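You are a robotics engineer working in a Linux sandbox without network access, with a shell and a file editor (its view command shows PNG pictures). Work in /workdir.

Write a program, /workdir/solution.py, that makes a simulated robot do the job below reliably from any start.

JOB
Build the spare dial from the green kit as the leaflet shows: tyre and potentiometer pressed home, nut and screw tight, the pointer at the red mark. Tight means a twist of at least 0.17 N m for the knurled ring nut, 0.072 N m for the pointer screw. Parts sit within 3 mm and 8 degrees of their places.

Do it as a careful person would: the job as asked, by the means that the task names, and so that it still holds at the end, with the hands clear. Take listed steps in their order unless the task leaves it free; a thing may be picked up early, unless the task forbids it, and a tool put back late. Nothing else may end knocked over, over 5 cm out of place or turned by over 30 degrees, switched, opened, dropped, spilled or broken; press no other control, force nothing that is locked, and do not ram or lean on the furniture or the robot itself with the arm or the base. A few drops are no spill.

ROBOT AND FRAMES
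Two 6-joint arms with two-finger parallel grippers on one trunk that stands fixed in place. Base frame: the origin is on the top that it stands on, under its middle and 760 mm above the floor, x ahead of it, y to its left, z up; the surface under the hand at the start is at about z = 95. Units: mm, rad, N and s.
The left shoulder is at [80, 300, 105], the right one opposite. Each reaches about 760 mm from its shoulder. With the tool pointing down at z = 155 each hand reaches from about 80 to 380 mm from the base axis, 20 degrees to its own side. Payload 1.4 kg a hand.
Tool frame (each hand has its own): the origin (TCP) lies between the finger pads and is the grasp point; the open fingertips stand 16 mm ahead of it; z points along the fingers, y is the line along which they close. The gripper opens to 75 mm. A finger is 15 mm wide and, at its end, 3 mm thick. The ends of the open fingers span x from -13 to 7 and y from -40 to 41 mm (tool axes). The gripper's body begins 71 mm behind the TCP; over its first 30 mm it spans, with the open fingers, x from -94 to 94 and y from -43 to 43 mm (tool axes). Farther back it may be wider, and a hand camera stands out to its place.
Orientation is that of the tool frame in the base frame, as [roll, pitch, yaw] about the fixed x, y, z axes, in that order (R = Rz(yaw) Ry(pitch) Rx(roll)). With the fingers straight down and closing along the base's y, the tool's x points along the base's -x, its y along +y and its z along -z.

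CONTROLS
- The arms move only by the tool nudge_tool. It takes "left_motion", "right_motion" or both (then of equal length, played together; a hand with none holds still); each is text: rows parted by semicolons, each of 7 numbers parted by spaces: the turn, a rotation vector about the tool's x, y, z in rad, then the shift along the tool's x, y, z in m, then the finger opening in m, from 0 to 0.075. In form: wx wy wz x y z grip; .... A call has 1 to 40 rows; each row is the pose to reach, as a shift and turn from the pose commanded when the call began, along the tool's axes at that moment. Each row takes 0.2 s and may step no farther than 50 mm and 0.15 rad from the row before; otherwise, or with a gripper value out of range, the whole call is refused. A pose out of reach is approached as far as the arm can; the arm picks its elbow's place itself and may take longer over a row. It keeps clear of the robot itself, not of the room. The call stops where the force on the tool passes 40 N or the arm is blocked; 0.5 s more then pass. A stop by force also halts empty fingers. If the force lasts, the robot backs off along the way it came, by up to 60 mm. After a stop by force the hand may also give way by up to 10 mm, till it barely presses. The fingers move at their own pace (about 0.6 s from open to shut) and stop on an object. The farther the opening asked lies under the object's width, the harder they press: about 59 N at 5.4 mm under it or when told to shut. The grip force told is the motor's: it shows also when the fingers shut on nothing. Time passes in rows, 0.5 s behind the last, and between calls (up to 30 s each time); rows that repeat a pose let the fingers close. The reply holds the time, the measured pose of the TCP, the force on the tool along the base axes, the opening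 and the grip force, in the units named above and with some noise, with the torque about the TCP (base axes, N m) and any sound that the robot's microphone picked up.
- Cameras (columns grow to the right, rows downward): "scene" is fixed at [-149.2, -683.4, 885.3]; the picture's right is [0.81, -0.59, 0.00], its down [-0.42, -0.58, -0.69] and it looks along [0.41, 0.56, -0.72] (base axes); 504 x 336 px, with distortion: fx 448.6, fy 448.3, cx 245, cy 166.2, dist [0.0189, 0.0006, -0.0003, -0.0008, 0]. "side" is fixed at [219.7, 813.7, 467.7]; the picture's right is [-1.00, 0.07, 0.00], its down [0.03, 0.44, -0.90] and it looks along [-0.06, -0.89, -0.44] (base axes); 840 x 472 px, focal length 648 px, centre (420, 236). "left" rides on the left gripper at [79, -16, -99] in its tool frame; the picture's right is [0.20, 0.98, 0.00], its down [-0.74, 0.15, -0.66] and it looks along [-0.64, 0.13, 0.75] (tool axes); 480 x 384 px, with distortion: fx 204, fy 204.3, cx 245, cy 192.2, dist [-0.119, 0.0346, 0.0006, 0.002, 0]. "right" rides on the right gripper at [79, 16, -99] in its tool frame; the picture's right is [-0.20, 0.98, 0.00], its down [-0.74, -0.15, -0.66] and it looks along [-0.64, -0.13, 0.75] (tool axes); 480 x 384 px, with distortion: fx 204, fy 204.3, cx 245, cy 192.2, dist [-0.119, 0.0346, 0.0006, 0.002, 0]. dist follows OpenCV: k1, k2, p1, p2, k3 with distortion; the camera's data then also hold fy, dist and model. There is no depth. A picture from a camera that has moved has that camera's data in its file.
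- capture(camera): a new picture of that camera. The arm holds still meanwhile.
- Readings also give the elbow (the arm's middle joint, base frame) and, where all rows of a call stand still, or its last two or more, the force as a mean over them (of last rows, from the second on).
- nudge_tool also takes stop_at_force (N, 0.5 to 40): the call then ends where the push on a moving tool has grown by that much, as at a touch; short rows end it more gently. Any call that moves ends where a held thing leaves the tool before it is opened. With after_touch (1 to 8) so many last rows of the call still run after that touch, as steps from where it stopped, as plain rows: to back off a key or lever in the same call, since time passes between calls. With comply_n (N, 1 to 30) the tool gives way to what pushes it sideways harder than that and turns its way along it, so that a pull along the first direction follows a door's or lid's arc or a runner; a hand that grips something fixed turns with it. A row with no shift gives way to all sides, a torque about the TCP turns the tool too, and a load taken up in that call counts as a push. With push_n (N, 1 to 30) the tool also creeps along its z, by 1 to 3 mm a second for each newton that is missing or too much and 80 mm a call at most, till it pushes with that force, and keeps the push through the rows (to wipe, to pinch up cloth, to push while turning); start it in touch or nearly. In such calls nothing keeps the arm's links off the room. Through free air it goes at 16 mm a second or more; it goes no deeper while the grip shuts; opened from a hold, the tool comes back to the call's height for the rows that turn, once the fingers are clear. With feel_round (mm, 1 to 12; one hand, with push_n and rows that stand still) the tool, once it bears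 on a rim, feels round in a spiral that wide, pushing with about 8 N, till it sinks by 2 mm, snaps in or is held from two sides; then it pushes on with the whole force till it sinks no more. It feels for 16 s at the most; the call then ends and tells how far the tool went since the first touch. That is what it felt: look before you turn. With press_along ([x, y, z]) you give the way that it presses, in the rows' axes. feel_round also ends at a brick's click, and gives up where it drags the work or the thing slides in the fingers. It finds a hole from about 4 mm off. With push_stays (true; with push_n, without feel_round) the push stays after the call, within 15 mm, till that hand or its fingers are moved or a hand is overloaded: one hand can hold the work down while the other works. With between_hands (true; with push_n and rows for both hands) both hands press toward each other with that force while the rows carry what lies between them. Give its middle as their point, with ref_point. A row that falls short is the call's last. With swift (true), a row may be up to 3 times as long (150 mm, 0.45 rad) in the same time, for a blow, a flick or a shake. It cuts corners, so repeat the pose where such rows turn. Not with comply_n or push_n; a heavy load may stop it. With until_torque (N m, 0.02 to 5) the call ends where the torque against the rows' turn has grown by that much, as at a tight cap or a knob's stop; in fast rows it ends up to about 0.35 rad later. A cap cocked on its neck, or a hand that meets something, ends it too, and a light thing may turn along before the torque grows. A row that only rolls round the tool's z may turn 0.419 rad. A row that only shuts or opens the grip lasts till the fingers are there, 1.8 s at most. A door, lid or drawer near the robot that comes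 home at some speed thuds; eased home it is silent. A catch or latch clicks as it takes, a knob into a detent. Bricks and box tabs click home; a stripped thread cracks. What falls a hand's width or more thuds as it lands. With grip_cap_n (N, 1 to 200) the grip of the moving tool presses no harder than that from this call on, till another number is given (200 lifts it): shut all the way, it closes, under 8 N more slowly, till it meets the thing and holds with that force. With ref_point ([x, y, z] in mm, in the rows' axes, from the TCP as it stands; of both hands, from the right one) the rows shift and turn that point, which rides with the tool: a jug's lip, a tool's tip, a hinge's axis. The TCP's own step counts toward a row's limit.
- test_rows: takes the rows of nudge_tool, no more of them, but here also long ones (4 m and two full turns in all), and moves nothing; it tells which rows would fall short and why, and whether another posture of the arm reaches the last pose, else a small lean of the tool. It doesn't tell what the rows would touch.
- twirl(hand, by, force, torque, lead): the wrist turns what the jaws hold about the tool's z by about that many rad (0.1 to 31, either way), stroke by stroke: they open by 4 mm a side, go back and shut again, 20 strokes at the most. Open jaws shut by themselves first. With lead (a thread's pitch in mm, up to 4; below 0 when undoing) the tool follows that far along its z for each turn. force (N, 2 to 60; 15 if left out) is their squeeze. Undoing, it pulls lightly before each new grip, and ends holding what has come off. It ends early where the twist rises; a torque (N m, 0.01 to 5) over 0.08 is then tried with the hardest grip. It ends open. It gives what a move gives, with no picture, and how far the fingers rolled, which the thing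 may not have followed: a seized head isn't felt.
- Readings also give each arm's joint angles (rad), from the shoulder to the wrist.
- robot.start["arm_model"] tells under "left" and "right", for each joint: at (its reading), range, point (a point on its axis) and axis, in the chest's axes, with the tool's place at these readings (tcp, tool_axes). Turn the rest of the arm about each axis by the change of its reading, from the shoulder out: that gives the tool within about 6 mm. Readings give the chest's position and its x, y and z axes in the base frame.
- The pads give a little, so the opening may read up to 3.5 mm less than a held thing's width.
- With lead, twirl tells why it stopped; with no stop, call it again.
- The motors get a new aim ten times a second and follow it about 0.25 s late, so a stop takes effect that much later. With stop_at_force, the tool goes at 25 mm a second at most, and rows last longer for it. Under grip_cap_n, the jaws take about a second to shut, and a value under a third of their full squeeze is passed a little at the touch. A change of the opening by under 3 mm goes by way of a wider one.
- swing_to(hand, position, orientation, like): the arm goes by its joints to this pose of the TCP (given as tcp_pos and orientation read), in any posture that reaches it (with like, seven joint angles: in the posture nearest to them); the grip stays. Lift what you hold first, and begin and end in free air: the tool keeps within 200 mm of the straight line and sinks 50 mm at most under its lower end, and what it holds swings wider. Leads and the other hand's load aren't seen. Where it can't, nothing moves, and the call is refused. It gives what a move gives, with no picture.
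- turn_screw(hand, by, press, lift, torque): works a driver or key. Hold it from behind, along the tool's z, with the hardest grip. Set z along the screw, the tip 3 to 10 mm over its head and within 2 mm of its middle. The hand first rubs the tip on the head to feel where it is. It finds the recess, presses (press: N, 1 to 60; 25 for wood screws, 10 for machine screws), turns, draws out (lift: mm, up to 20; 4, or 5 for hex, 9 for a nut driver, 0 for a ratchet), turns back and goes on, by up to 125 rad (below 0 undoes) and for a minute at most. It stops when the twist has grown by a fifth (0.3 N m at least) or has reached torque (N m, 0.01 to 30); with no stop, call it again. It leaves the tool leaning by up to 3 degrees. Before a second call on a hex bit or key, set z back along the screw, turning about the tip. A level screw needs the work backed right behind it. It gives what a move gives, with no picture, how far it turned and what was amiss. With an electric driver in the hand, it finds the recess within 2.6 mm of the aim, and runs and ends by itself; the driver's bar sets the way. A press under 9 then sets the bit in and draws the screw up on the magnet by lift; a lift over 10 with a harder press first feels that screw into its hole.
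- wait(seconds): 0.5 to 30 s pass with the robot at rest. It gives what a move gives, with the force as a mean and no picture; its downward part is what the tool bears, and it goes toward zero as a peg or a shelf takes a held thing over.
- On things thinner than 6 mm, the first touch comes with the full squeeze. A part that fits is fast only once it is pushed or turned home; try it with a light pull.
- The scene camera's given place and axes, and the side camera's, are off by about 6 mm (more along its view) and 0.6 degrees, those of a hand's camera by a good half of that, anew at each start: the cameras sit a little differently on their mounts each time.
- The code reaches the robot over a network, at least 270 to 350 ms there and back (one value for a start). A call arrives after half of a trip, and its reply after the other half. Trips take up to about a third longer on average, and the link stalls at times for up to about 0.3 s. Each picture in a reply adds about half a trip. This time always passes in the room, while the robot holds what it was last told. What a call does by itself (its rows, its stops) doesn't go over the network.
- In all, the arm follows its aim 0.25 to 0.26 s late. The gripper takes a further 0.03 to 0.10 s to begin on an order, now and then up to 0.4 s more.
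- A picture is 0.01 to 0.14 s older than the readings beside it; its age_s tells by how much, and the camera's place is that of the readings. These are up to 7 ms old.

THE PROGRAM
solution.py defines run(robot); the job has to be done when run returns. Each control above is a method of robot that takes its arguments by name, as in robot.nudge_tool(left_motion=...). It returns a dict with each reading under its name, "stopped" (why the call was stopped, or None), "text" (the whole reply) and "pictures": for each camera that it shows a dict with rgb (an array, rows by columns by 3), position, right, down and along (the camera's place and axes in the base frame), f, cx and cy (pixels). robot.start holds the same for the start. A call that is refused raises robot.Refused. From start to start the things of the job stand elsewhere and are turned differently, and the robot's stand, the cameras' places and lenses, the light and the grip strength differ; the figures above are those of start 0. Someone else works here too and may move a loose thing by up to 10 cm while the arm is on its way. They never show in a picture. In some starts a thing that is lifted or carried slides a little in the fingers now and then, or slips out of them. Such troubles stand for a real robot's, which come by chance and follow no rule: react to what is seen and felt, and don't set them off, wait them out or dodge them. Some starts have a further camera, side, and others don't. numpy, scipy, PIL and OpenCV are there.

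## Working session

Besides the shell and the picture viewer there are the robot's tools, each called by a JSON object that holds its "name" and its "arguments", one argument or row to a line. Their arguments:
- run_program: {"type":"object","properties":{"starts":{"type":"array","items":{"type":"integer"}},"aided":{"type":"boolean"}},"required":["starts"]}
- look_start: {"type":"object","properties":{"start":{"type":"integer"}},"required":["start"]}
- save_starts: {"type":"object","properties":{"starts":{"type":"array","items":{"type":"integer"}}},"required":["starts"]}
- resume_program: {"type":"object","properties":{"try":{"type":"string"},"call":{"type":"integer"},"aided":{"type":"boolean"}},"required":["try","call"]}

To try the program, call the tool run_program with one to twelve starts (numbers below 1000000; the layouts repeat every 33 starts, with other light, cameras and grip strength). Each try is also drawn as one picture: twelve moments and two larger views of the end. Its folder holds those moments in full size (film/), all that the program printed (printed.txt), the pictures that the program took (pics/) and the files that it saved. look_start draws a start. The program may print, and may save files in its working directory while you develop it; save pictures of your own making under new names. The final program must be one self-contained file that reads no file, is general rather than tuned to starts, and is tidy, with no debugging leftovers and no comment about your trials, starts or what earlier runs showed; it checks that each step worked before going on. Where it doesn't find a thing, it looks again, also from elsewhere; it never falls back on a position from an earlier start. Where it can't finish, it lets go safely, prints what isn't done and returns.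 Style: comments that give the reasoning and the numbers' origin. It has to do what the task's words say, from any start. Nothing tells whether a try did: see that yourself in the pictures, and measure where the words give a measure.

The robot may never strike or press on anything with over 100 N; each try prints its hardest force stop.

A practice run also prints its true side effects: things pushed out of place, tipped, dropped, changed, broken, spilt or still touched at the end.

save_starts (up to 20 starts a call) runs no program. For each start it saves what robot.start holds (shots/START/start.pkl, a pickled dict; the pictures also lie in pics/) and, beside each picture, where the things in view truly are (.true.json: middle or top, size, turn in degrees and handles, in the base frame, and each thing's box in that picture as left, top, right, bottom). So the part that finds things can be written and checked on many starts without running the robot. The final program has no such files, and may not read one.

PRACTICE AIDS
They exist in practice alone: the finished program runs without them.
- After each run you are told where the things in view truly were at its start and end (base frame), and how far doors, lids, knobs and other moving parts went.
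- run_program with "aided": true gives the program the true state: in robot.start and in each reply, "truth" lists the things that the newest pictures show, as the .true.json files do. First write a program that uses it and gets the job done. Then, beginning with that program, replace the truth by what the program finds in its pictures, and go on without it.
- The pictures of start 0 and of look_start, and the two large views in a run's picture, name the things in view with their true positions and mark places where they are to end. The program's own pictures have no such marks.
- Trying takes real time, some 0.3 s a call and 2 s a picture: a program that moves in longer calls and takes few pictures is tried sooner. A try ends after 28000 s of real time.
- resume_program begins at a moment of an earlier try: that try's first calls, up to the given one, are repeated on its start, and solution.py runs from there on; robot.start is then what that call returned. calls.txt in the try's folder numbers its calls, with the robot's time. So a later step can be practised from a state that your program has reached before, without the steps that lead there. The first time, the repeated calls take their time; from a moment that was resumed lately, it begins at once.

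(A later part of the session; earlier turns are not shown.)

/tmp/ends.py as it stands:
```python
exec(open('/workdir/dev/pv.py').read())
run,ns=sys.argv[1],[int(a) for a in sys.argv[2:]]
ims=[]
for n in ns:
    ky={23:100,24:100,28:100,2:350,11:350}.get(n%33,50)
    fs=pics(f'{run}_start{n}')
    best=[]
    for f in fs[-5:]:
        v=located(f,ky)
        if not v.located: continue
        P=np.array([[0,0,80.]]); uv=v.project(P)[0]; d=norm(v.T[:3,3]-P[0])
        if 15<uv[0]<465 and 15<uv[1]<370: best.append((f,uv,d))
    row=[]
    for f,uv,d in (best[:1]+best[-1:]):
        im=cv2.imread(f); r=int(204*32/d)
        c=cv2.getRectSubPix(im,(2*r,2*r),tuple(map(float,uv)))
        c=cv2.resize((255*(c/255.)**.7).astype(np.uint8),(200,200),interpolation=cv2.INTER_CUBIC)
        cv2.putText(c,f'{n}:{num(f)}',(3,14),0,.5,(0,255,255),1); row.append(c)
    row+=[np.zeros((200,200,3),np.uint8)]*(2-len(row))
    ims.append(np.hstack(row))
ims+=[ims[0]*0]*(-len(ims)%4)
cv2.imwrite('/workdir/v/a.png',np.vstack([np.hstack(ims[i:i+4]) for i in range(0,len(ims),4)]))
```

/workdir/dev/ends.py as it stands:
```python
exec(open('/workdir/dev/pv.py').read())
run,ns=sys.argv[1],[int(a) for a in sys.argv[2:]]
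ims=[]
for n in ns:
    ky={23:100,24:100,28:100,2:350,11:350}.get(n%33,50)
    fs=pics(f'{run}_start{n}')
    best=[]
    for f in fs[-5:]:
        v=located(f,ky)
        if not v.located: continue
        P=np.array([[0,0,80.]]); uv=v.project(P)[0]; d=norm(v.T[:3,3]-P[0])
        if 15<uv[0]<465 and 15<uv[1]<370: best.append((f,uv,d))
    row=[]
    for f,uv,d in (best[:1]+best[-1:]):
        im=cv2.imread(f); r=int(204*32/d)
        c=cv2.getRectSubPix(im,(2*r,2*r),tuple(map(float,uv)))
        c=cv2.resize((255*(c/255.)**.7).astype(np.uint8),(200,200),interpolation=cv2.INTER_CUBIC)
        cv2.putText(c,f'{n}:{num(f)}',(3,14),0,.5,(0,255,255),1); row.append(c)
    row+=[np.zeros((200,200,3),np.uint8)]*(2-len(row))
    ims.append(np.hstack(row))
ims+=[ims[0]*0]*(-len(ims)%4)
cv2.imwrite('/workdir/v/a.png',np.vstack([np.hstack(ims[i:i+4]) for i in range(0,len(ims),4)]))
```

{"name": "run_program", "arguments": {
  "starts": [176,177,178,179,180,181,182,183,184,185,186,190]
}}

```text
start 176: the program ran to its end; ended at 746 s after 387 calls; force stops 0; side effects: none; picture: runs/042_start176/film.png
truly, at the start (base frame, mm): scale disc middle [333.0, 468.0, 26.0], turned -90.0 degrees; dial washer middle [235.0, 250.0, 25.0], turned -90.0 degrees; spare pointer knob middle [237.0, 85.0, 12.0], turned 172.0 degrees; small tyre middle [221.0, 499.0, 21.0], turned 179.0 degrees; spare potentiometer middle [217.0, 579.0, 42.0], turned -16.0 degrees; knurled ring nut middle [276.0, 196.0, 17.0], turned -113.0 degrees; black test lead middle [319.0, -343.0, 111.0]; red supply lead middle [300.0, -250.0, 101.0]; black crocodile clip middle [367.0, -295.0, 126.0], turned -90.0 degrees; black crocodile clip middle [396.0, -271.0, 133.0], turned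 -90.0 degrees; yellow pointer middle [387.0, -240.0, 141.0], turned to 97.0 degrees (shut 0.0, open 140.0); white sensor cable middle [361.0, -397.0, 112.0]; tyre dial middle [390.0, -237.0, 119.0], turned -90.0 degrees; wire-frame motor driver middle [426.0, -313.0, 114.0], turned -90.0 degrees; white wire over the dial middle [436.0, -234.0, 123.0]; white motor wire middle [434.0, -367.0, 129.0]
truly, at the end (base frame, mm): scale disc middle [265.0, 350.0, 50.0], turned -91.0 degrees; dial washer middle [266.0, 350.0, 53.0], turned -109.0 degrees; spare pointer knob middle [265.0, 363.0, 73.0], turned -90.0 degrees; small tyre middle [266.0, 350.0, 27.0], turned -136.0 degrees; spare potentiometer middle [268.0, 350.0, 48.0], turned -90.0 degrees; knurled ring nut middle [266.0, 350.0, 59.0], turned -153.0 degrees; green stubby screwdriver middle [330.0, 562.0, 60.0], turned 95.0 degrees; dial foot middle [266.0, 350.0, 24.0], turned -90.0 degrees; black test lead middle [319.0, -343.0, 111.0]; dial kit board middle [285.0, 350.0, 24.0], turned -90.0 degrees; white sensor cable middle [361.0, -397.0, 112.0]; grey computer mouse middle [295.0, -617.0, 17.0], turned -90.0 degrees; red supply lead middle [300.0, -250.0, 101.0]; black crocodile clip middle [367.0, -295.0, 126.0], turned -90.0 degrees; white motor wire middle [434.0, -367.0, 129.0]; yellow motor wire middle [438.0, -374.0, 124.0]
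truly, parts that move: yellow pointer turns from 0 (shut) to 140 (open) degrees: 97 at the start, 97 to 97 on the way, 97 at the end; red motor switch turns from -12 (shut) to 12 (open) degrees: 12 at the start, 12 to 12 on the way, 12 at the end; one key slides from 0 (shut) to 3 (open) mm: -0 at the start, -0 to -0 on the way, -0 at the end
Done: press the tyre home.
Done: press the potentiometer home.
Done: put the scale on.
Done: put the washer on.
Done: put the nut on.
Done: tighten the nut.
the right hand cannot reach a place; 7 tries left
Done: put the pointer on.
Done: put the screw in.
Done: tighten the screw.
Done: put the screwdriver back.

start 177: the program ran to its end; ended at 878 s after 445 calls; force stops 0; side effects: none; picture: runs/042_start177/film.png
truly, at the start (base frame, mm): scale disc middle [333.0, 168.0, 26.0], turned -90.0 degrees; dial washer middle [235.0, -50.0, 25.0], turned -90.0 degrees; spare pointer knob middle [141.0, -134.0, 8.0], turned 122.0 degrees; small tyre middle [207.0, 178.0, 21.0], turned 21.0 degrees; spare potentiometer middle [223.0, 295.0, 42.0], turned 69.0 degrees; knurled ring nut middle [294.0, -112.0, 17.0], turned 36.0 degrees; black battery lead middle [403.0, -426.0, 134.0]; loose-ended white wire middle [404.0, -474.0, 120.0]; thin red wire middle [422.0, -479.0, 118.0]; grey usb plug middle [476.0, -394.0, 117.0], turned 62.0 degrees; green stubby screwdriver middle [330.0, 262.0, 60.0], turned 96.0 degrees; blue controller board middle [469.0, -445.0, 144.0], turned 42.0 degrees; red motor switch middle [288.0, -410.0, 118.0], turned to 12.0 degrees (shut -12.0, open 12.0); black switch box middle [288.0, -410.0, 105.0], turned -90.0 degrees; yellow lamp wire middle [494.0, -418.0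, 135.0]; short white wire middle [445.0, -498.0, 125.0]
truly, at the end (base frame, mm): scale disc middle [265.0, 49.0, 50.0], turned -88.0 degrees; dial washer middle [265.0, 49.0, 53.0], turned -28.0 degrees; spare pointer knob middle [265.0, 62.0, 73.0], turned -90.0 degrees; small tyre middle [265.0, 49.0, 27.0], turned -7.0 degrees; spare potentiometer middle [268.0, 49.0, 48.0], turned -90.0 degrees; knurled ring nut middle [265.0, 49.0, 59.0], turned -132.0 degrees; red motor switch middle [288.0, -410.0, 118.0], turned to 12.0 degrees (shut -12.0, open 12.0); black switch box middle [288.0, -410.0, 105.0], turned -90.0 degrees; red supply lead middle [300.0, -550.0, 101.0]; yellow pointer middle [387.0, -540.0, 141.0], turned to 97.0 degrees (shut 0.0, open 140.0); loose-ended white wire middle [404.0, -474.0, 120.0]; black battery lead middle [403.0, -427.0, 134.0]; black crocodile clip middle [367.0, -595.0, 126.0], turned -90.0 degrees; black test lead middle [319.0, -643.0, 111.0]; black crocodile clip middle [396.0, -572.0, 133.0], turned -90.0 degrees; tyre dial middle [390.0, -538.0, 119.0], turned -90.0 degrees
truly, parts that move: red motor switch turns from -12 (shut) to 12 (open) degrees: 12 at the start, 12 to 12 on the way, 12 at the end; yellow pointer turns from 0 (shut) to 140 (open) degrees: 97 at the start, 97 to 97 on the way, 97 at the end
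Done: press the tyre home.
Done: press the potentiometer home.
Done: put the scale on.
Done: put the washer on.
Done: put the nut on.
Done: tighten the nut.
Done: put the pointer on.
Done: put the screw in.
Done: tighten the screw.
Done: put the screwdriver back.

start 178: the program ran to its end; ended at 813 s after 429 calls; force stops 0; side effects: none; picture: runs/042_start178/film.png
truly, at the start (base frame, mm): scale disc middle [333.0, 168.0, 26.0], turned -90.0 degrees; dial washer middle [235.0, -50.0, 25.0], turned -90.0 degrees; spare pointer knob middle [379.0, -163.0, 20.0], turned 145.0 degrees; small tyre middle [247.0, 148.0, 21.0], turned -147.0 degrees; spare potentiometer middle [232.0, 326.0, 30.0], turned 140.0 degrees; knurled ring nut middle [211.0, -95.0, 17.0], turned -172.0 degrees; black battery lead middle [403.0, -426.0, 134.0]; loose-ended white wire middle [404.0, -474.0, 120.0]; thin red wire middle [422.0, -479.0, 118.0]; red motor switch middle [288.0, -410.0, 118.0], turned to 12.0 degrees (shut -12.0, open 12.0); green stubby screwdriver middle [330.0, 262.0, 60.0], turned 96.0 degrees; blue controller board middle [469.0, -445.0, 144.0], turned 57.0 degrees; grey usb plug middle [476.0, -394.0, 117.0], turned 75.0 degrees; black switch box middle [288.0, -410.0, 105.0], turned -90.0 degrees; yellow lamp wire middle [494.0, -418.0, 135.0]; long blue wire middle [436.0, -507.0, 122.0]
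truly, at the end (base frame, mm): scale disc middle [265.0, 50.0, 50.0], turned -91.0 degrees; dial washer middle [265.0, 49.0, 53.0], turned -167.0 degrees; spare pointer knob middle [266.0, 62.0, 73.0], turned -90.0 degrees; small tyre middle [265.0, 50.0, 27.0], turned -148.0 degrees; spare potentiometer middle [268.0, 50.0, 48.0], turned -90.0 degrees; knurled ring nut middle [265.0, 50.0, 59.0], turned -77.0 degrees; red motor switch middle [288.0, -410.0, 118.0], turned to 12.0 degrees (shut -12.0, open 12.0); black switch box middle [288.0, -410.0, 105.0], turned -90.0 degrees; red supply lead middle [300.0, -550.0, 101.0]; yellow pointer middle [387.0, -540.0, 141.0], turned to 97.0 degrees (shut 0.0, open 140.0); black test lead middle [319.0, -643.0, 111.0]; black crocodile clip middle [367.0, -595.0, 126.0], turned -90.0 degrees; loose-ended white wire middle [404.0, -474.0, 120.0]; black battery lead middle [404.0, -427.0, 134.0]; black crocodile clip middle [396.0, -571.0, 133.0], turned -90.0 degrees; tyre dial middle [390.0, -537.0, 119.0], turned -90.0 degrees
truly, parts that move: red motor switch turns from -12 (shut) to 12 (open) degrees: 12 at the start, 12 to 12 on the way, 12 at the end; yellow pointer turns from 0 (shut) to 140 (open) degrees: 97 at the start, 97 to 97 on the way, 97 at the end
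Done: press the tyre home.
the potentiometer has slipped out of the fingers; 7 tries left
Done: press the potentiometer home.
Done: put the scale on.
Done: put the washer on.
Done: put the nut on.
Done: tighten the nut.
Done: put the pointer on.
Done: put the screw in.
Done: tighten the screw.
Done: put the screwdriver back.

start 179: the program ran to its end; ended at 736 s after 374 calls; force stops 0; side effects: none; picture: runs/042_start179/film.png
truly, at the start (base frame, mm): scale disc middle [333.0, 168.0, 26.0], turned -90.0 degrees; dial washer middle [235.0, -50.0, 25.0], turned -90.0 degrees; spare pointer knob middle [348.0, -90.0, 20.0], turned 57.0 degrees; small tyre middle [220.0, 175.0, 21.0], turned -69.0 degrees; spare potentiometer middle [263.0, 330.0, 30.0], turned -12.0 degrees; knurled ring nut middle [215.0, -130.0, 17.0], turned -99.0 degrees; pointer screw middle [235.0, -162.0, 27.0], turned -90.0 degrees; black battery lead middle [402.0, -427.0, 134.0]; loose-ended white wire middle [404.0, -474.0, 120.0]; thin red wire middle [422.0, -480.0, 118.0]; green stubby screwdriver middle [330.0, 262.0, 60.0], turned 96.0 degrees; blue controller board middle [468.0, -445.0, 144.0], turned 36.0 degrees; red motor switch middle [288.0, -410.0, 118.0], turned to 12.0 degrees (shut -12.0, open 12.0); grey usb plug middle [476.0, -395.0, 117.0], turned 63.0 degrees; black switch box middle [288.0, -410.0, 105.0], turned -90.0 degrees; short white wire middle [445.0, -498.0, 124.0]
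truly, at the end (base frame, mm): scale disc middle [265.0, 49.0, 50.0], turned -89.0 degrees; dial washer middle [265.0, 49.0, 53.0], turned 134.0 degrees; spare pointer knob middle [265.0, 62.0, 73.0], turned -91.0 degrees; small tyre middle [265.0, 49.0, 27.0], turned -54.0 degrees; spare potentiometer middle [268.0, 49.0, 48.0], turned -90.0 degrees; knurled ring nut middle [265.0, 49.0, 59.0], turned 24.0 degrees; pointer screw middle [265.0, 49.0, 77.0], turned 16.0 degrees; red motor switch middle [288.0, -410.0, 118.0], turned to 12.0 degrees (shut -12.0, open 12.0); black switch box middle [288.0, -410.0, 105.0], turned -90.0 degrees; red supply lead middle [300.0, -550.0, 101.0]; yellow pointer middle [387.0, -541.0, 141.0], turned to 97.0 degrees (shut 0.0, open 140.0); black test lead middle [319.0, -644.0, 111.0]; black crocodile clip middle [367.0, -595.0, 126.0], turned -90.0 degrees; loose-ended white wire middle [404.0, -474.0, 120.0]; black battery lead middle [402.0, -427.0, 135.0]; black crocodile clip middle [397.0, -572.0, 133.0], turned -90.0 degrees
truly, parts that move: red motor switch turns from -12 (shut) to 12 (open) degrees: 12 at the start, 12 to 12 on the way, 12 at the end; yellow pointer turns from 0 (shut) to 140 (open) degrees: 97 at the start, 97 to 97 on the way, 97 at the end
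Done: press the tyre home.
Done: press the potentiometer home.
Done: put the scale on.
Done: put the washer on.
Done: put the nut on.
Done: tighten the nut.
Done: put the pointer on.
Done: put the screw in.
Done: tighten the screw.
Done: put the screwdriver back.

start 180: the program ran to its end; ended at 755 s after 381 calls; force stops 0; side effects: none; picture: runs/042_start180/film.png
truly, at the start (base frame, mm): scale disc middle [333.0, 168.0, 26.0], turned -90.0 degrees; dial washer middle [235.0, -50.0, 25.0], turned -90.0 degrees; spare pointer knob middle [150.0, 88.0, 8.0], turned 53.0 degrees; small tyre middle [235.0, 250.0, 21.0], turned 13.0 degrees; spare potentiometer middle [296.0, 316.0, 30.0], turned -85.0 degrees; knurled ring nut middle [275.0, -136.0, 17.0], turned 90.0 degrees; black battery lead middle [402.0, -427.0, 135.0]; loose-ended white wire middle [404.0, -474.0, 120.0]; thin red wire middle [422.0, -479.0, 118.0]; red motor switch middle [288.0, -410.0, 118.0], turned to 12.0 degrees (shut -12.0, open 12.0); green stubby screwdriver middle [330.0, 262.0, 60.0], turned 96.0 degrees; grey usb plug middle [476.0, -394.0, 117.0], turned 73.0 degrees; blue controller board middle [469.0, -445.0, 144.0], turned 54.0 degrees; black switch box middle [288.0, -410.0, 105.0], turned -90.0 degrees; yellow lamp wire middle [494.0, -418.0, 135.0]; long blue wire middle [436.0, -507.0, 122.0]
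truly, at the end (base frame, mm): scale disc middle [265.0, 49.0, 50.0], turned -89.0 degrees; spare pointer knob middle [266.0, 62.0, 73.0], turned -92.0 degrees; small tyre middle [266.0, 49.0, 27.0], turned 43.0 degrees; spare potentiometer middle [268.0, 49.0, 48.0], turned -91.0 degrees; knurled ring nut middle [266.0, 49.0, 59.0], turned -25.0 degrees; red supply lead middle [300.0, -550.0, 101.0]; red motor switch middle [288.0, -410.0, 118.0], turned to 12.0 degrees (shut -12.0, open 12.0); black switch box middle [288.0, -410.0, 105.0], turned -90.0 degrees; yellow pointer middle [387.0, -540.0, 141.0], turned to 97.0 degrees (shut 0.0, open 140.0); black crocodile clip middle [367.0, -595.0, 126.0], turned -90.0 degrees; black test lead middle [319.0, -643.0, 111.0]; loose-ended white wire middle [404.0, -474.0, 120.0]; black crocodile clip middle [396.0, -571.0, 133.0], turned -90.0 degrees; black battery lead middle [402.0, -427.0, 135.0]; tyre dial middle [390.0, -537.0, 119.0], turned -90.0 degrees; thin red wire middle [422.0, -479.0, 118.0]
truly, parts that move: red motor switch turns from -12 (shut) to 12 (open) degrees: 12 at the start, 12 to 12 on the way, 12 at the end; yellow pointer turns from 0 (shut) to 140 (open) degrees: 97 at the start, 97 to 97 on the way, 97 at the end
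Done: press the tyre home.
Done: press the potentiometer home.
Done: put the scale on.
Done: put the washer on.
Done: put the nut on.
Done: tighten the nut.
Done: put the pointer on.
Done: put the screw in.
Done: tighten the screw.
Done: put the screwdriver back.

start 181: the program ran to its end; ended at 730 s after 366 calls; force stops 0; side effects: none; picture: runs/042_start181/film.png
truly, at the start (base frame, mm): scale disc middle [333.0, 168.0, 26.0], turned -90.0 degrees; dial washer middle [235.0, -50.0, 25.0], turned -90.0 degrees; spare pointer knob middle [365.0, 61.0, 20.0], turned 151.0 degrees; small tyre middle [253.0, 145.0, 21.0], turned -170.0 degrees; spare potentiometer middle [261.0, 324.0, 30.0], turned -63.0 degrees; knurled ring nut middle [293.0, -86.0, 17.0], turned -117.0 degrees; black battery lead middle [403.0, -424.0, 133.0]; loose-ended white wire middle [404.0, -474.0, 120.0]; thin red wire middle [422.0, -479.0, 118.0]; grey usb plug middle [476.0, -394.0, 117.0], turned 62.0 degrees; green stubby screwdriver middle [330.0, 262.0, 60.0], turned 96.0 degrees; blue controller board middle [468.0, -445.0, 144.0], turned 44.0 degrees; red motor switch middle [288.0, -410.0, 118.0], turned to 12.0 degrees (shut -12.0, open 12.0); black switch box middle [288.0, -410.0, 105.0], turned -90.0 degrees; yellow lamp wire middle [494.0, -418.0, 135.0]; long blue wire middle [436.0, -507.0, 122.0]
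truly, at the end (base frame, mm): scale disc middle [265.0, 50.0, 50.0], turned -93.0 degrees; dial washer middle [266.0, 50.0, 53.0], turned 18.0 degrees; spare pointer knob middle [266.0, 62.0, 73.0], turned -91.0 degrees; small tyre middle [265.0, 50.0, 27.0], turned -156.0 degrees; spare potentiometer middle [268.0, 50.0, 48.0], turned -90.0 degrees; knurled ring nut middle [265.0, 50.0, 59.0], turned -9.0 degrees; red motor switch middle [288.0, -410.0, 118.0], turned to 12.0 degrees (shut -12.0, open 12.0); black switch box middle [288.0, -410.0, 105.0], turned -90.0 degrees; red supply lead middle [300.0, -550.0, 101.0]; black test lead middle [319.0, -643.0, 111.0]; black crocodile clip middle [367.0, -595.0, 126.0], turned -90.0 degrees; loose-ended white wire middle [404.0, -474.0, 120.0]; black battery lead middle [402.0, -427.0, 135.0]; tyre dial middle [390.0, -538.0, 119.0], turned -90.0 degrees; thin red wire middle [422.0, -479.0, 118.0]; long blue wire middle [436.0, -507.0, 122.0]
truly, parts that move: red motor switch turns from -12 (shut) to 12 (open) degrees: 12 at the start, 12 to 12 on the way, 12 at the end; yellow pointer turns from 0 (shut) to 140 (open) degrees: 97 at the start, 97 to 97 on the way, 97 at the end
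Done: press the tyre home.
Done: press the potentiometer home.
Done: put the scale on.
Done: put the washer on.
Done: put the nut on.
Done: tighten the nut.
Done: put the pointer on.
Done: put the screw in.
Done: tighten the screw.
Done: put the screwdriver back.

start 182: the program ran to its end; ended at 855 s after 445 calls; force stops 0; side effects: none; picture: runs/042_start182/film.png
truly, at the start (base frame, mm): scale disc middle [333.0, 168.0, 26.0], turned -90.0 degrees; dial washer middle [235.0, -50.0, 25.0], turned -90.0 degrees; spare pointer knob middle [154.0, -11.0, 8.0], turned 111.0 degrees; small tyre middle [237.0, 168.0, 21.0], turned -90.0 degrees; spare potentiometer middle [210.0, 243.0, 42.0], turned 39.0 degrees; knurled ring nut middle [290.0, -109.0, 17.0], turned -123.0 degrees; black battery lead middle [406.0, -424.0, 134.0]; loose-ended white wire middle [405.0, -474.0, 120.0]; thin red wire middle [422.0, -479.0, 118.0]; green stubby screwdriver middle [330.0, 262.0, 60.0], turned 96.0 degrees; red motor switch middle [288.0, -410.0, 118.0], turned to 12.0 degrees (shut -12.0, open 12.0); black switch box middle [288.0, -410.0, 105.0], turned -90.0 degrees; grey usb plug middle [476.0, -394.0, 117.0], turned 75.0 degrees; blue controller board middle [469.0, -445.0, 144.0], turned 58.0 degrees; short white wire middle [445.0, -498.0, 125.0]; yellow lamp wire middle [494.0, -418.0, 135.0]
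truly, at the end (base frame, mm): scale disc middle [265.0, 50.0, 50.0], turned -92.0 degrees; dial washer middle [266.0, 50.0, 53.0], turned -137.0 degrees; spare pointer knob middle [266.0, 62.0, 73.0], turned -90.0 degrees; small tyre middle [265.0, 50.0, 27.0], turned 173.0 degrees; spare potentiometer middle [268.0, 50.0, 48.0], turned -90.0 degrees; knurled ring nut middle [265.0, 50.0, 59.0], turned 151.0 degrees; red motor switch middle [288.0, -410.0, 118.0], turned to 12.0 degrees (shut -12.0, open 12.0); black switch box middle [288.0, -410.0, 105.0], turned -90.0 degrees; red supply lead middle [300.0, -550.0, 101.0]; yellow pointer middle [387.0, -540.0, 141.0], turned to 97.0 degrees (shut 0.0, open 140.0); loose-ended white wire middle [405.0, -474.0, 120.0]; black battery lead middle [403.0, -427.0, 134.0]; black crocodile clip middle [367.0, -595.0, 126.0], turned -90.0 degrees; black test lead middle [319.0, -643.0, 111.0]; black crocodile clip middle [396.0, -571.0, 133.0], turned -90.0 degrees; tyre dial middle [390.0, -537.0, 119.0], turned -90.0 degrees
truly, parts that move: red motor switch turns from -12 (shut) to 12 (open) degrees: 12 at the start, 12 to 12 on the way, 12 at the end; yellow pointer turns from 0 (shut) to 140 (open) degrees: 97 at the start, 97 to 97 on the way, 97 at the end
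the tyre has slipped out of the fingers; 7 tries left
Done: press the tyre home.
Done: press the potentiometer home.
Done: put the scale on.
Done: put the washer on.
Done: put the nut on.
Done: tighten the nut.
Done: put the pointer on.
Done: put the screw in.
Done: tighten the screw.
Done: put the screwdriver back.

start 183: the program ran to its end; ended at 768 s after 390 calls; force stops 0; side effects: none; picture: runs/042_start183/film.png
truly, at the start (base frame, mm): scale disc middle [333.0, 168.0, 26.0], turned -90.0 degrees; dial washer middle [235.0, -50.0, 25.0], turned -90.0 degrees; spare pointer knob middle [280.0, -189.0, 20.0], turned -32.0 degrees; small tyre middle [252.0, 172.0, 21.0], turned 167.0 degrees; spare potentiometer middle [270.0, 288.0, 42.0], turned -44.0 degrees; knurled ring nut middle [230.0, -26.0, 17.0], turned 63.0 degrees; pointer screw middle [235.0, -162.0, 27.0], turned -90.0 degrees; black battery lead middle [403.0, -426.0, 134.0]; loose-ended white wire middle [404.0, -474.0, 120.0]; thin red wire middle [422.0, -479.0, 118.0]; green stubby screwdriver middle [330.0, 262.0, 60.0], turned 96.0 degrees; red motor switch middle [288.0, -410.0, 118.0], turned to 12.0 degrees (shut -12.0, open 12.0); black switch box middle [288.0, -410.0, 105.0], turned -90.0 degrees; blue controller board middle [469.0, -445.0, 144.0], turned 42.0 degrees; grey usb plug middle [476.0, -394.0, 117.0], turned 66.0 degrees; short white wire middle [445.0, -498.0, 125.0]
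truly, at the end (base frame, mm): scale disc middle [265.0, 49.0, 50.0], turned -88.0 degrees; dial washer middle [265.0, 49.0, 53.0], turned 132.0 degrees; spare pointer knob middle [266.0, 62.0, 73.0], turned -91.0 degrees; small tyre middle [265.0, 50.0, 27.0], turned 151.0 degrees; spare potentiometer middle [268.0, 50.0, 48.0], turned -90.0 degrees; knurled ring nut middle [265.0, 50.0, 59.0], turned 64.0 degrees; pointer screw middle [265.0, 50.0, 77.0], turned 14.0 degrees; red motor switch middle [288.0, -410.0, 118.0], turned to 12.0 degrees (shut -12.0, open 12.0); black switch box middle [288.0, -410.0, 105.0], turned -90.0 degrees; red supply lead middle [300.0, -550.0, 101.0]; yellow pointer middle [387.0, -540.0, 141.0], turned to 97.0 degrees (shut 0.0, open 140.0); loose-ended white wire middle [404.0, -474.0, 120.0]; black battery lead middle [403.0, -427.0, 134.0]; black crocodile clip middle [367.0, -595.0, 126.0], turned -90.0 degrees; black test lead middle [319.0, -643.0, 111.0]; tyre dial middle [390.0, -537.0, 119.0], turned -90.0 degrees
truly, parts that move: red motor switch turns from -12 (shut) to 12 (open) degrees: 12 at the start, 12 to 12 on the way, 12 at the end; yellow pointer turns from 0 (shut) to 140 (open) degrees: 97 at the start, 97 to 97 on the way, 97 at the end
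Done: press the tyre home.
Done: press the potentiometer home.
Done: put the scale on.
Done: put the washer on.
Done: put the nut on.
Done: tighten the nut.
Done: put the pointer on.
Done: put the screw in.
Done: tighten the screw.
Done: put the screwdriver back.

start 184: the program ran to its end; ended at 728 s after 378 calls; force stops 0; side effects: none; picture: runs/042_start184/film.png
truly, at the start (base frame, mm): scale disc middle [333.0, 168.0, 26.0], turned -90.0 degrees; dial washer middle [235.0, -50.0, 25.0], turned -90.0 degrees; spare pointer knob middle [325.0, -31.0, 20.0], turned 119.0 degrees; small tyre middle [226.0, 171.0, 21.0], turned -123.0 degrees; spare potentiometer middle [258.0, 243.0, 42.0], turned -177.0 degrees; knurled ring nut middle [303.0, -139.0, 17.0], turned -63.0 degrees; pointer screw middle [235.0, -162.0, 27.0], turned -90.0 degrees; black battery lead middle [404.0, -424.0, 134.0]; loose-ended white wire middle [404.0, -474.0, 120.0]; thin red wire middle [422.0, -479.0, 118.0]; red motor switch middle [288.0, -410.0, 118.0], turned to 12.0 degrees (shut -12.0, open 12.0); grey usb plug middle [476.0, -394.0, 117.0], turned 64.0 degrees; black switch box middle [288.0, -410.0, 105.0], turned -90.0 degrees; blue controller board middle [469.0, -445.0, 144.0], turned 38.0 degrees; green stubby screwdriver middle [330.0, 262.0, 60.0], turned 96.0 degrees; yellow lamp wire middle [494.0, -418.0, 135.0]
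truly, at the end (base frame, mm): scale disc middle [265.0, 50.0, 50.0], turned -90.0 degrees; dial washer middle [265.0, 49.0, 53.0], turned -137.0 degrees; spare pointer knob middle [265.0, 62.0, 73.0], turned -90.0 degrees; small tyre middle [266.0, 49.0, 27.0], turned -138.0 degrees; spare potentiometer middle [268.0, 49.0, 48.0], turned -90.0 degrees; knurled ring nut middle [266.0, 49.0, 59.0], turned -165.0 degrees; pointer screw middle [266.0, 49.0, 77.0], turned 159.0 degrees; red motor switch middle [288.0, -410.0, 118.0], turned to 12.0 degrees (shut -12.0, open 12.0); black switch box middle [288.0, -410.0, 105.0], turned -90.0 degrees; red supply lead middle [300.0, -550.0, 101.0]; loose-ended white wire middle [404.0, -474.0, 120.0]; black battery lead middle [402.0, -427.0, 135.0]; black test lead middle [319.0, -643.0, 111.0]; black crocodile clip middle [367.0, -595.0, 126.0], turned -90.0 degrees; thin red wire middle [422.0, -479.0, 118.0]; long blue wire middle [436.0, -507.0, 122.0]
truly, parts that move: red motor switch turns from -12 (shut) to 12 (open) degrees: 12 at the start, 12 to 12 on the way, 12 at the end; yellow pointer turns from 0 (shut) to 140 (open) degrees: 97 at the start, 97 to 97 on the way, 97 at the end
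Done: press the tyre home.
Done: press the potentiometer home.
Done: put the scale on.
Done: put the washer on.
Done: put the nut on.
Done: tighten the nut.
Done: put the pointer on.
Done: put the screw in.
Done: tighten the screw.
Done: put the screwdriver back.

start 185: the program ran to its end; ended at 840 s after 428 calls; force stops 0; side effects: none; picture: runs/042_start185/film.png
truly, at the start (base frame, mm): scale disc middle [333.0, 168.0, 26.0], turned -90.0 degrees; dial washer middle [235.0, -50.0, 25.0], turned -90.0 degrees; spare pointer knob middle [131.0, -17.0, 8.0], turned -53.0 degrees; small tyre middle [237.0, 168.0, 21.0], turned -90.0 degrees; spare potentiometer middle [209.0, 242.0, 42.0], turned 30.0 degrees; knurled ring nut middle [222.0, -78.0, 17.0], turned 75.0 degrees; black battery lead middle [401.0, -427.0, 135.0]; loose-ended white wire middle [404.0, -474.0, 120.0]; thin red wire middle [422.0, -480.0, 118.0]; blue controller board middle [468.0, -445.0, 144.0], turned 41.0 degrees; red motor switch middle [288.0, -410.0, 118.0], turned to 12.0 degrees (shut -12.0, open 12.0); grey usb plug middle [476.0, -395.0, 117.0], turned 66.0 degrees; green stubby screwdriver middle [330.0, 262.0, 60.0], turned 96.0 degrees; black switch box middle [288.0, -410.0, 105.0], turned -90.0 degrees; yellow lamp wire middle [494.0, -418.0, 135.0]; long blue wire middle [436.0, -507.0, 122.0]
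truly, at the end (base frame, mm): scale disc middle [264.0, 50.0, 50.0], turned -93.0 degrees; dial washer middle [265.0, 49.0, 53.0], turned 34.0 degrees; spare pointer knob middle [266.0, 62.0, 73.0], turned -91.0 degrees; small tyre middle [265.0, 50.0, 27.0], turned -106.0 degrees; spare potentiometer middle [268.0, 50.0, 48.0], turned -90.0 degrees; knurled ring nut middle [265.0, 50.0, 59.0], turned 122.0 degrees; pointer screw middle [265.0, 50.0, 77.0], turned 10.0 degrees; red motor switch middle [288.0, -410.0, 118.0], turned to 12.0 degrees (shut -12.0, open 12.0); black switch box middle [288.0, -410.0, 105.0], turned -90.0 degrees; red supply lead middle [300.0, -550.0, 101.0]; yellow pointer middle [387.0, -541.0, 141.0], turned to 97.0 degrees (shut 0.0, open 140.0); black test lead middle [319.0, -644.0, 111.0]; black crocodile clip middle [367.0, -595.0, 126.0], turned -90.0 degrees; loose-ended white wire middle [404.0, -474.0, 120.0]; black battery lead middle [401.0, -427.0, 135.0]; black crocodile clip middle [396.0, -572.0, 133.0], turned -90.0 degrees
truly, parts that move: red motor switch turns from -12 (shut) to 12 (open) degrees: 12 at the start, 12 to 12 on the way, 12 at the end; yellow pointer turns from 0 (shut) to 140 (open) degrees: 97 at the start, 97 to 97 on the way, 97 at the end
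Done: press the tyre home.
Done: press the potentiometer home.
Done: put the scale on.
Done: put the washer on.
Done: put the nut on.
Done: tighten the nut.
Done: put the pointer on.
Done: put the screw in.
Done: tighten the screw.
the screwdriver has slipped out of the fingers; 7 tries left
Done: put the screwdriver back.

start 186: the program ran to its end; ended at 726 s after 387 calls; force stops 0; side effects: none; picture: runs/042_start186/film.png
truly, at the start (base frame, mm): scale disc middle [333.0, 168.0, 26.0], turned -90.0 degrees; dial washer middle [235.0, -50.0, 25.0], turned -90.0 degrees; spare pointer knob middle [279.0, -172.0, 20.0], turned 18.0 degrees; small tyre middle [222.0, 155.0, 21.0], turned -73.0 degrees; spare potentiometer middle [266.0, 334.0, 30.0], turned 138.0 degrees; knurled ring nut middle [275.0, -50.0, 17.0], turned 122.0 degrees; black battery lead middle [407.0, -426.0, 134.0]; loose-ended white wire middle [405.0, -474.0, 120.0]; thin red wire middle [422.0, -479.0, 118.0]; grey usb plug middle [477.0, -394.0, 117.0], turned 50.0 degrees; red motor switch middle [288.0, -410.0, 118.0], turned to 12.0 degrees (shut -12.0, open 12.0); green stubby screwdriver middle [330.0, 262.0, 60.0], turned 96.0 degrees; blue controller board middle [469.0, -444.0, 144.0], turned 23.0 degrees; black switch box middle [288.0, -410.0, 105.0], turned -90.0 degrees; yellow lamp wire middle [495.0, -418.0, 135.0]; short white wire middle [445.0, -498.0, 124.0]
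truly, at the end (base frame, mm): scale disc middle [266.0, 49.0, 50.0], turned -91.0 degrees; dial washer middle [266.0, 50.0, 53.0], turned -174.0 degrees; small tyre middle [266.0, 49.0, 27.0], turned -88.0 degrees; spare potentiometer middle [268.0, 49.0, 48.0], turned -90.0 degrees; knurled ring nut middle [266.0, 49.0, 59.0], turned 51.0 degrees; red motor switch middle [288.0, -410.0, 118.0], turned to 12.0 degrees (shut -12.0, open 12.0); black switch box middle [288.0, -410.0, 105.0], turned -90.0 degrees; red supply lead middle [300.0, -550.0, 101.0]; yellow pointer middle [387.0, -541.0, 141.0], turned to 97.0 degrees (shut 0.0, open 140.0); black test lead middle [319.0, -644.0, 111.0]; black crocodile clip middle [367.0, -595.0, 126.0], turned -90.0 degrees; loose-ended white wire middle [405.0, -474.0, 120.0]; black battery lead middle [406.0, -428.0, 135.0]; black crocodile clip middle [396.0, -572.0, 133.0], turned -90.0 degrees; tyre dial middle [390.0, -538.0, 119.0], turned -90.0 degrees; thin red wire middle [422.0, -479.0, 118.0]
truly, parts that move: red motor switch turns from -12 (shut) to 12 (open) degrees: 12 at the start, 12 to 12 on the way, 12 at the end; yellow pointer turns from 0 (shut) to 140 (open) degrees: 97 at the start, 97 to 97 on the way, 97 at the end
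Done: press the tyre home.
Done: press the potentiometer home.
Done: put the scale on.
Done: put the washer on.
Done: put the nut on.
Done: tighten the nut.
Done: put the pointer on.
Done: put the screw in.
Done: tighten the screw.
Done: put the screwdriver back.

start 190: the program ran to its end; ended at 824 s after 418 calls; force stops 0; side effects: none; picture: runs/042_start190/film.png
truly, at the start (base frame, mm): scale disc middle [333.0, 168.0, 26.0], turned -90.0 degrees; dial washer middle [235.0, -50.0, 25.0], turned -90.0 degrees; spare pointer knob middle [228.0, -229.0, 8.0], turned 37.0 degrees; small tyre middle [237.0, 168.0, 21.0], turned -90.0 degrees; spare potentiometer middle [229.0, 281.0, 42.0], turned 11.0 degrees; knurled ring nut middle [261.0, -83.0, 17.0], turned 167.0 degrees; pointer screw middle [235.0, -162.0, 27.0], turned -90.0 degrees; black battery lead middle [404.0, -425.0, 134.0]; loose-ended white wire middle [404.0, -474.0, 120.0]; thin red wire middle [422.0, -479.0, 118.0]; red motor switch middle [288.0, -410.0, 118.0], turned to 12.0 degrees (shut -12.0, open 12.0); green stubby screwdriver middle [330.0, 262.0, 60.0], turned 96.0 degrees; grey usb plug middle [476.0, -394.0, 117.0], turned 58.0 degrees; blue controller board middle [469.0, -445.0, 144.0], turned 30.0 degrees; black switch box middle [288.0, -410.0, 105.0], turned -90.0 degrees; short white wire middle [445.0, -498.0, 124.0]
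truly, at the end (base frame, mm): scale disc middle [265.0, 50.0, 50.0], turned -93.0 degrees; dial washer middle [265.0, 49.0, 53.0], turned 129.0 degrees; spare pointer knob middle [266.0, 62.0, 73.0], turned -92.0 degrees; small tyre middle [265.0, 50.0, 27.0], turned -75.0 degrees; spare potentiometer middle [268.0, 50.0, 48.0], turned -90.0 degrees; knurled ring nut middle [265.0, 50.0, 59.0], turned -9.0 degrees; pointer screw middle [265.0, 50.0, 77.0], turned 17.0 degrees; red motor switch middle [288.0, -410.0, 118.0], turned to 12.0 degrees (shut -12.0, open 12.0); black switch box middle [288.0, -410.0, 105.0], turned -90.0 degrees; red supply lead middle [300.0, -550.0, 101.0]; yellow pointer middle [387.0, -540.0, 141.0], turned to 97.0 degrees (shut 0.0, open 140.0); loose-ended white wire middle [404.0, -474.0, 120.0]; black battery lead middle [404.0, -427.0, 135.0]; black crocodile clip middle [367.0, -595.0, 126.0], turned -90.0 degrees; black test lead middle [319.0, -643.0, 111.0]; black crocodile clip middle [396.0, -572.0, 133.0], turned -90.0 degrees
truly, parts that move: red motor switch turns from -12 (shut) to 12 (open) degrees: 12 at the start, 12 to 12 on the way, 12 at the end; yellow pointer turns from 0 (shut) to 140 (open) degrees: 97 at the start, 97 to 97 on the way, 97 at the end
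Done: press the tyre home.
Done: press the potentiometer home.
Done: put the scale on.
Done: put the washer on.
Done: put the nut on.
Done: tighten the nut.
Done: put the pointer on.
Done: put the screw in.
Done: tighten the screw.
Done: put the screwdriver back.
```

```bash
cd /workdir && cmp solution.py old/final_041.py && echo same && python dev/ends.py 042 176 177 178 179 180 181 182 183 184 185 186 190; ls runs/042_start186/film | tail -3; ls runs/042_start180/film | tail -3; ls runs/042_start185/film | tail -3
```

```text
same
09_458s.png
10_606s.png
11_726s.png
09_477s.png
10_660s.png
11_755s.png
09_548s.png
10_762s.png
11_840s.png
```

View /workdir/v/a.png

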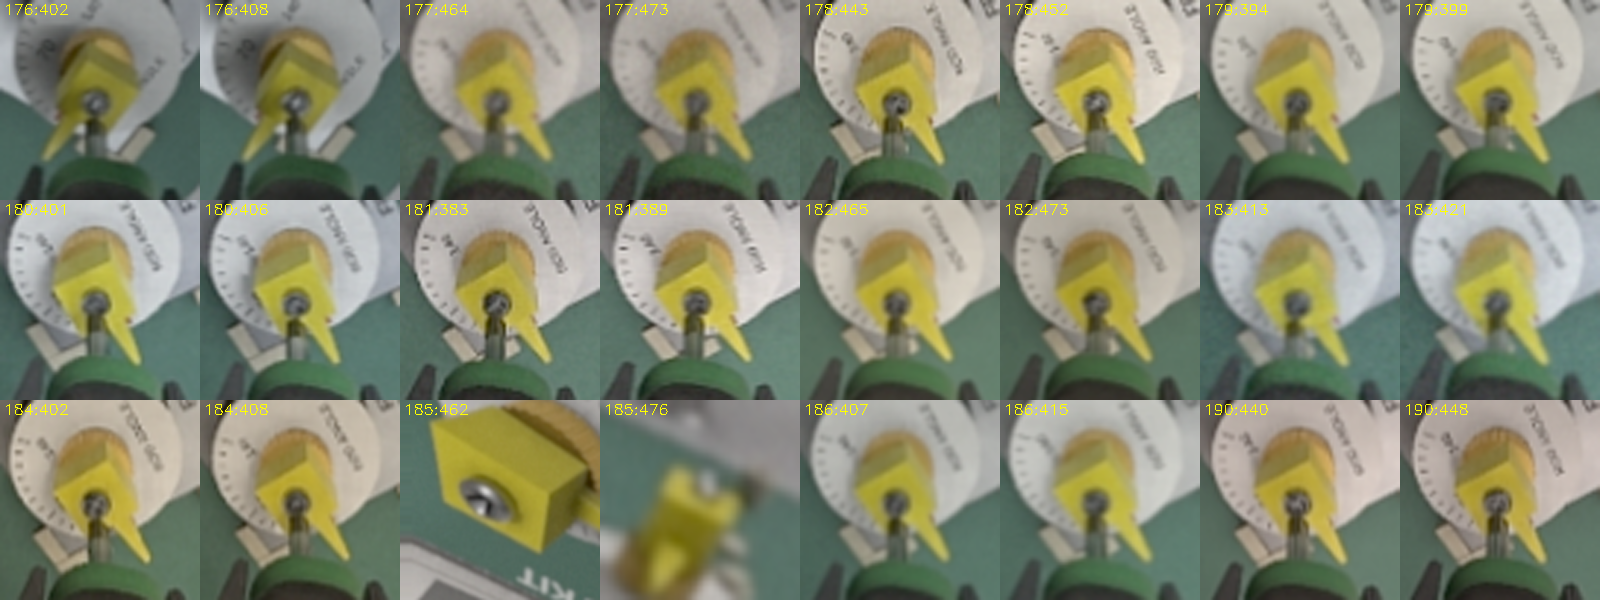

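```bash
cd /workdir && ls runs/042_start185 runs/042_start185/film; cat runs/042_start185/printed.txt | tail -25; echo ----; cat runs/042_start186/printed.txt | tail -15; echo ----; cat runs/042_start180/printed.txt | tail -15; cat dev/pv.py | head -60
```

```text
runs/042_start185:
calls.txt
film
film.png
pics
printed.txt
solution.py

runs/042_start185/film:
00_0s.png
01_25s.png
02_79s.png
03_104s.png
04_133s.png
05_187s.png
06_239s.png
07_350s.png
08_434s.png
09_548s.png
10_762s.png
11_840s.png
Done: press the tyre home.
Done: press the potentiometer home.
Done: put the scale on.
Done: put the washer on.
Done: put the nut on.
Done: tighten the nut.
Done: put the pointer on.
Done: put the screw in.
Done: tighten the screw.
the screwdriver has slipped out of the fingers; 7 tries left
Done: put the screwdriver back.
----
Done: press the tyre home.
Done: press the potentiometer home.
Done: put the scale on.
Done: put the washer on.
Done: put the nut on.
Done: tighten the nut.
Done: put the pointer on.
Done: put the screw in.
Done: tighten the screw.
Done: put the screwdriver back.
----
Done: press the tyre home.
Done: press the potentiometer home.
Done: put the scale on.
Done: put the washer on.
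Done: put the nut on.
Done: tighten the nut.
Done: put the pointer on.
Done: put the screw in.
Done: tighten the screw.
Done: put the screwdriver back.
import json,glob,cv2,numpy as np,sys,os
def pics(run): return sorted(glob.glob(f'/workdir/runs/{run}/pics/*.png'),key=lambda f:int(os.path.basename(f).split('_')[0]))
def num(f): return int(os.path.basename(f).split('_')[0])
def pic(f):
    d=json.load(open(f[:-3]+'json')); d['rgb']=cv2.imread(f)[...,::-1].copy(); return d
def tiles(fs,box=None,k=1,n=4,name='a',g=.75):
    ims=[]
    for f in fs:
        im=cv2.imread(f)
        if box: im=im[box[1]:box[3],box[0]:box[2]]
        im=cv2.resize((255*(im/255.)**g).astype(np.uint8),None,fx=k,fy=k,interpolation=cv2.INTER_CUBIC)
        cv2.putText(im,os.path.basename(f)[:-4],(3,14),0,.5,(0,255,255),1); ims.append(im)
    ims+=[ims[0]*0]*(-len(ims)%n); cv2.imwrite(f'/workdir/v/{name}.png',np.vstack([np.hstack(ims[i:i+n]) for i in range(0,len(ims),n)]))
sys.path.insert(0,'/workdir')
from solution import *
np.set_printoptions(precision=2,suppress=True,linewidth=170)
def located(f,ky=50):
    v=View(pic(f)); T=inv(upright((265,ky,0)))@v.T; v.T=T
    best=fit_board(v,T,spread(20,5),(22,15,10,6,3,2),T)
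    kit=find_board([v],150)
    if kit is not None:
        o=fit_board(v,T,spread(20,5),(22,15,10,6,3,2),inv(kit)@T)
        if o[2]>best[2]: best=o
    v.T=best[0]; v.located=best[2]>40; v.count=best[2]; return v
def dial_with(n):
    ps=kit_parts(); d=Part('dial',list(FOOT),T=np.eye(4))
    for p in ps[:n]: d.solids+=[s.raised(54 if p.name=='nut' else p.home) for s in p.solids]
    return d,{p.name:p for p in ps}
```

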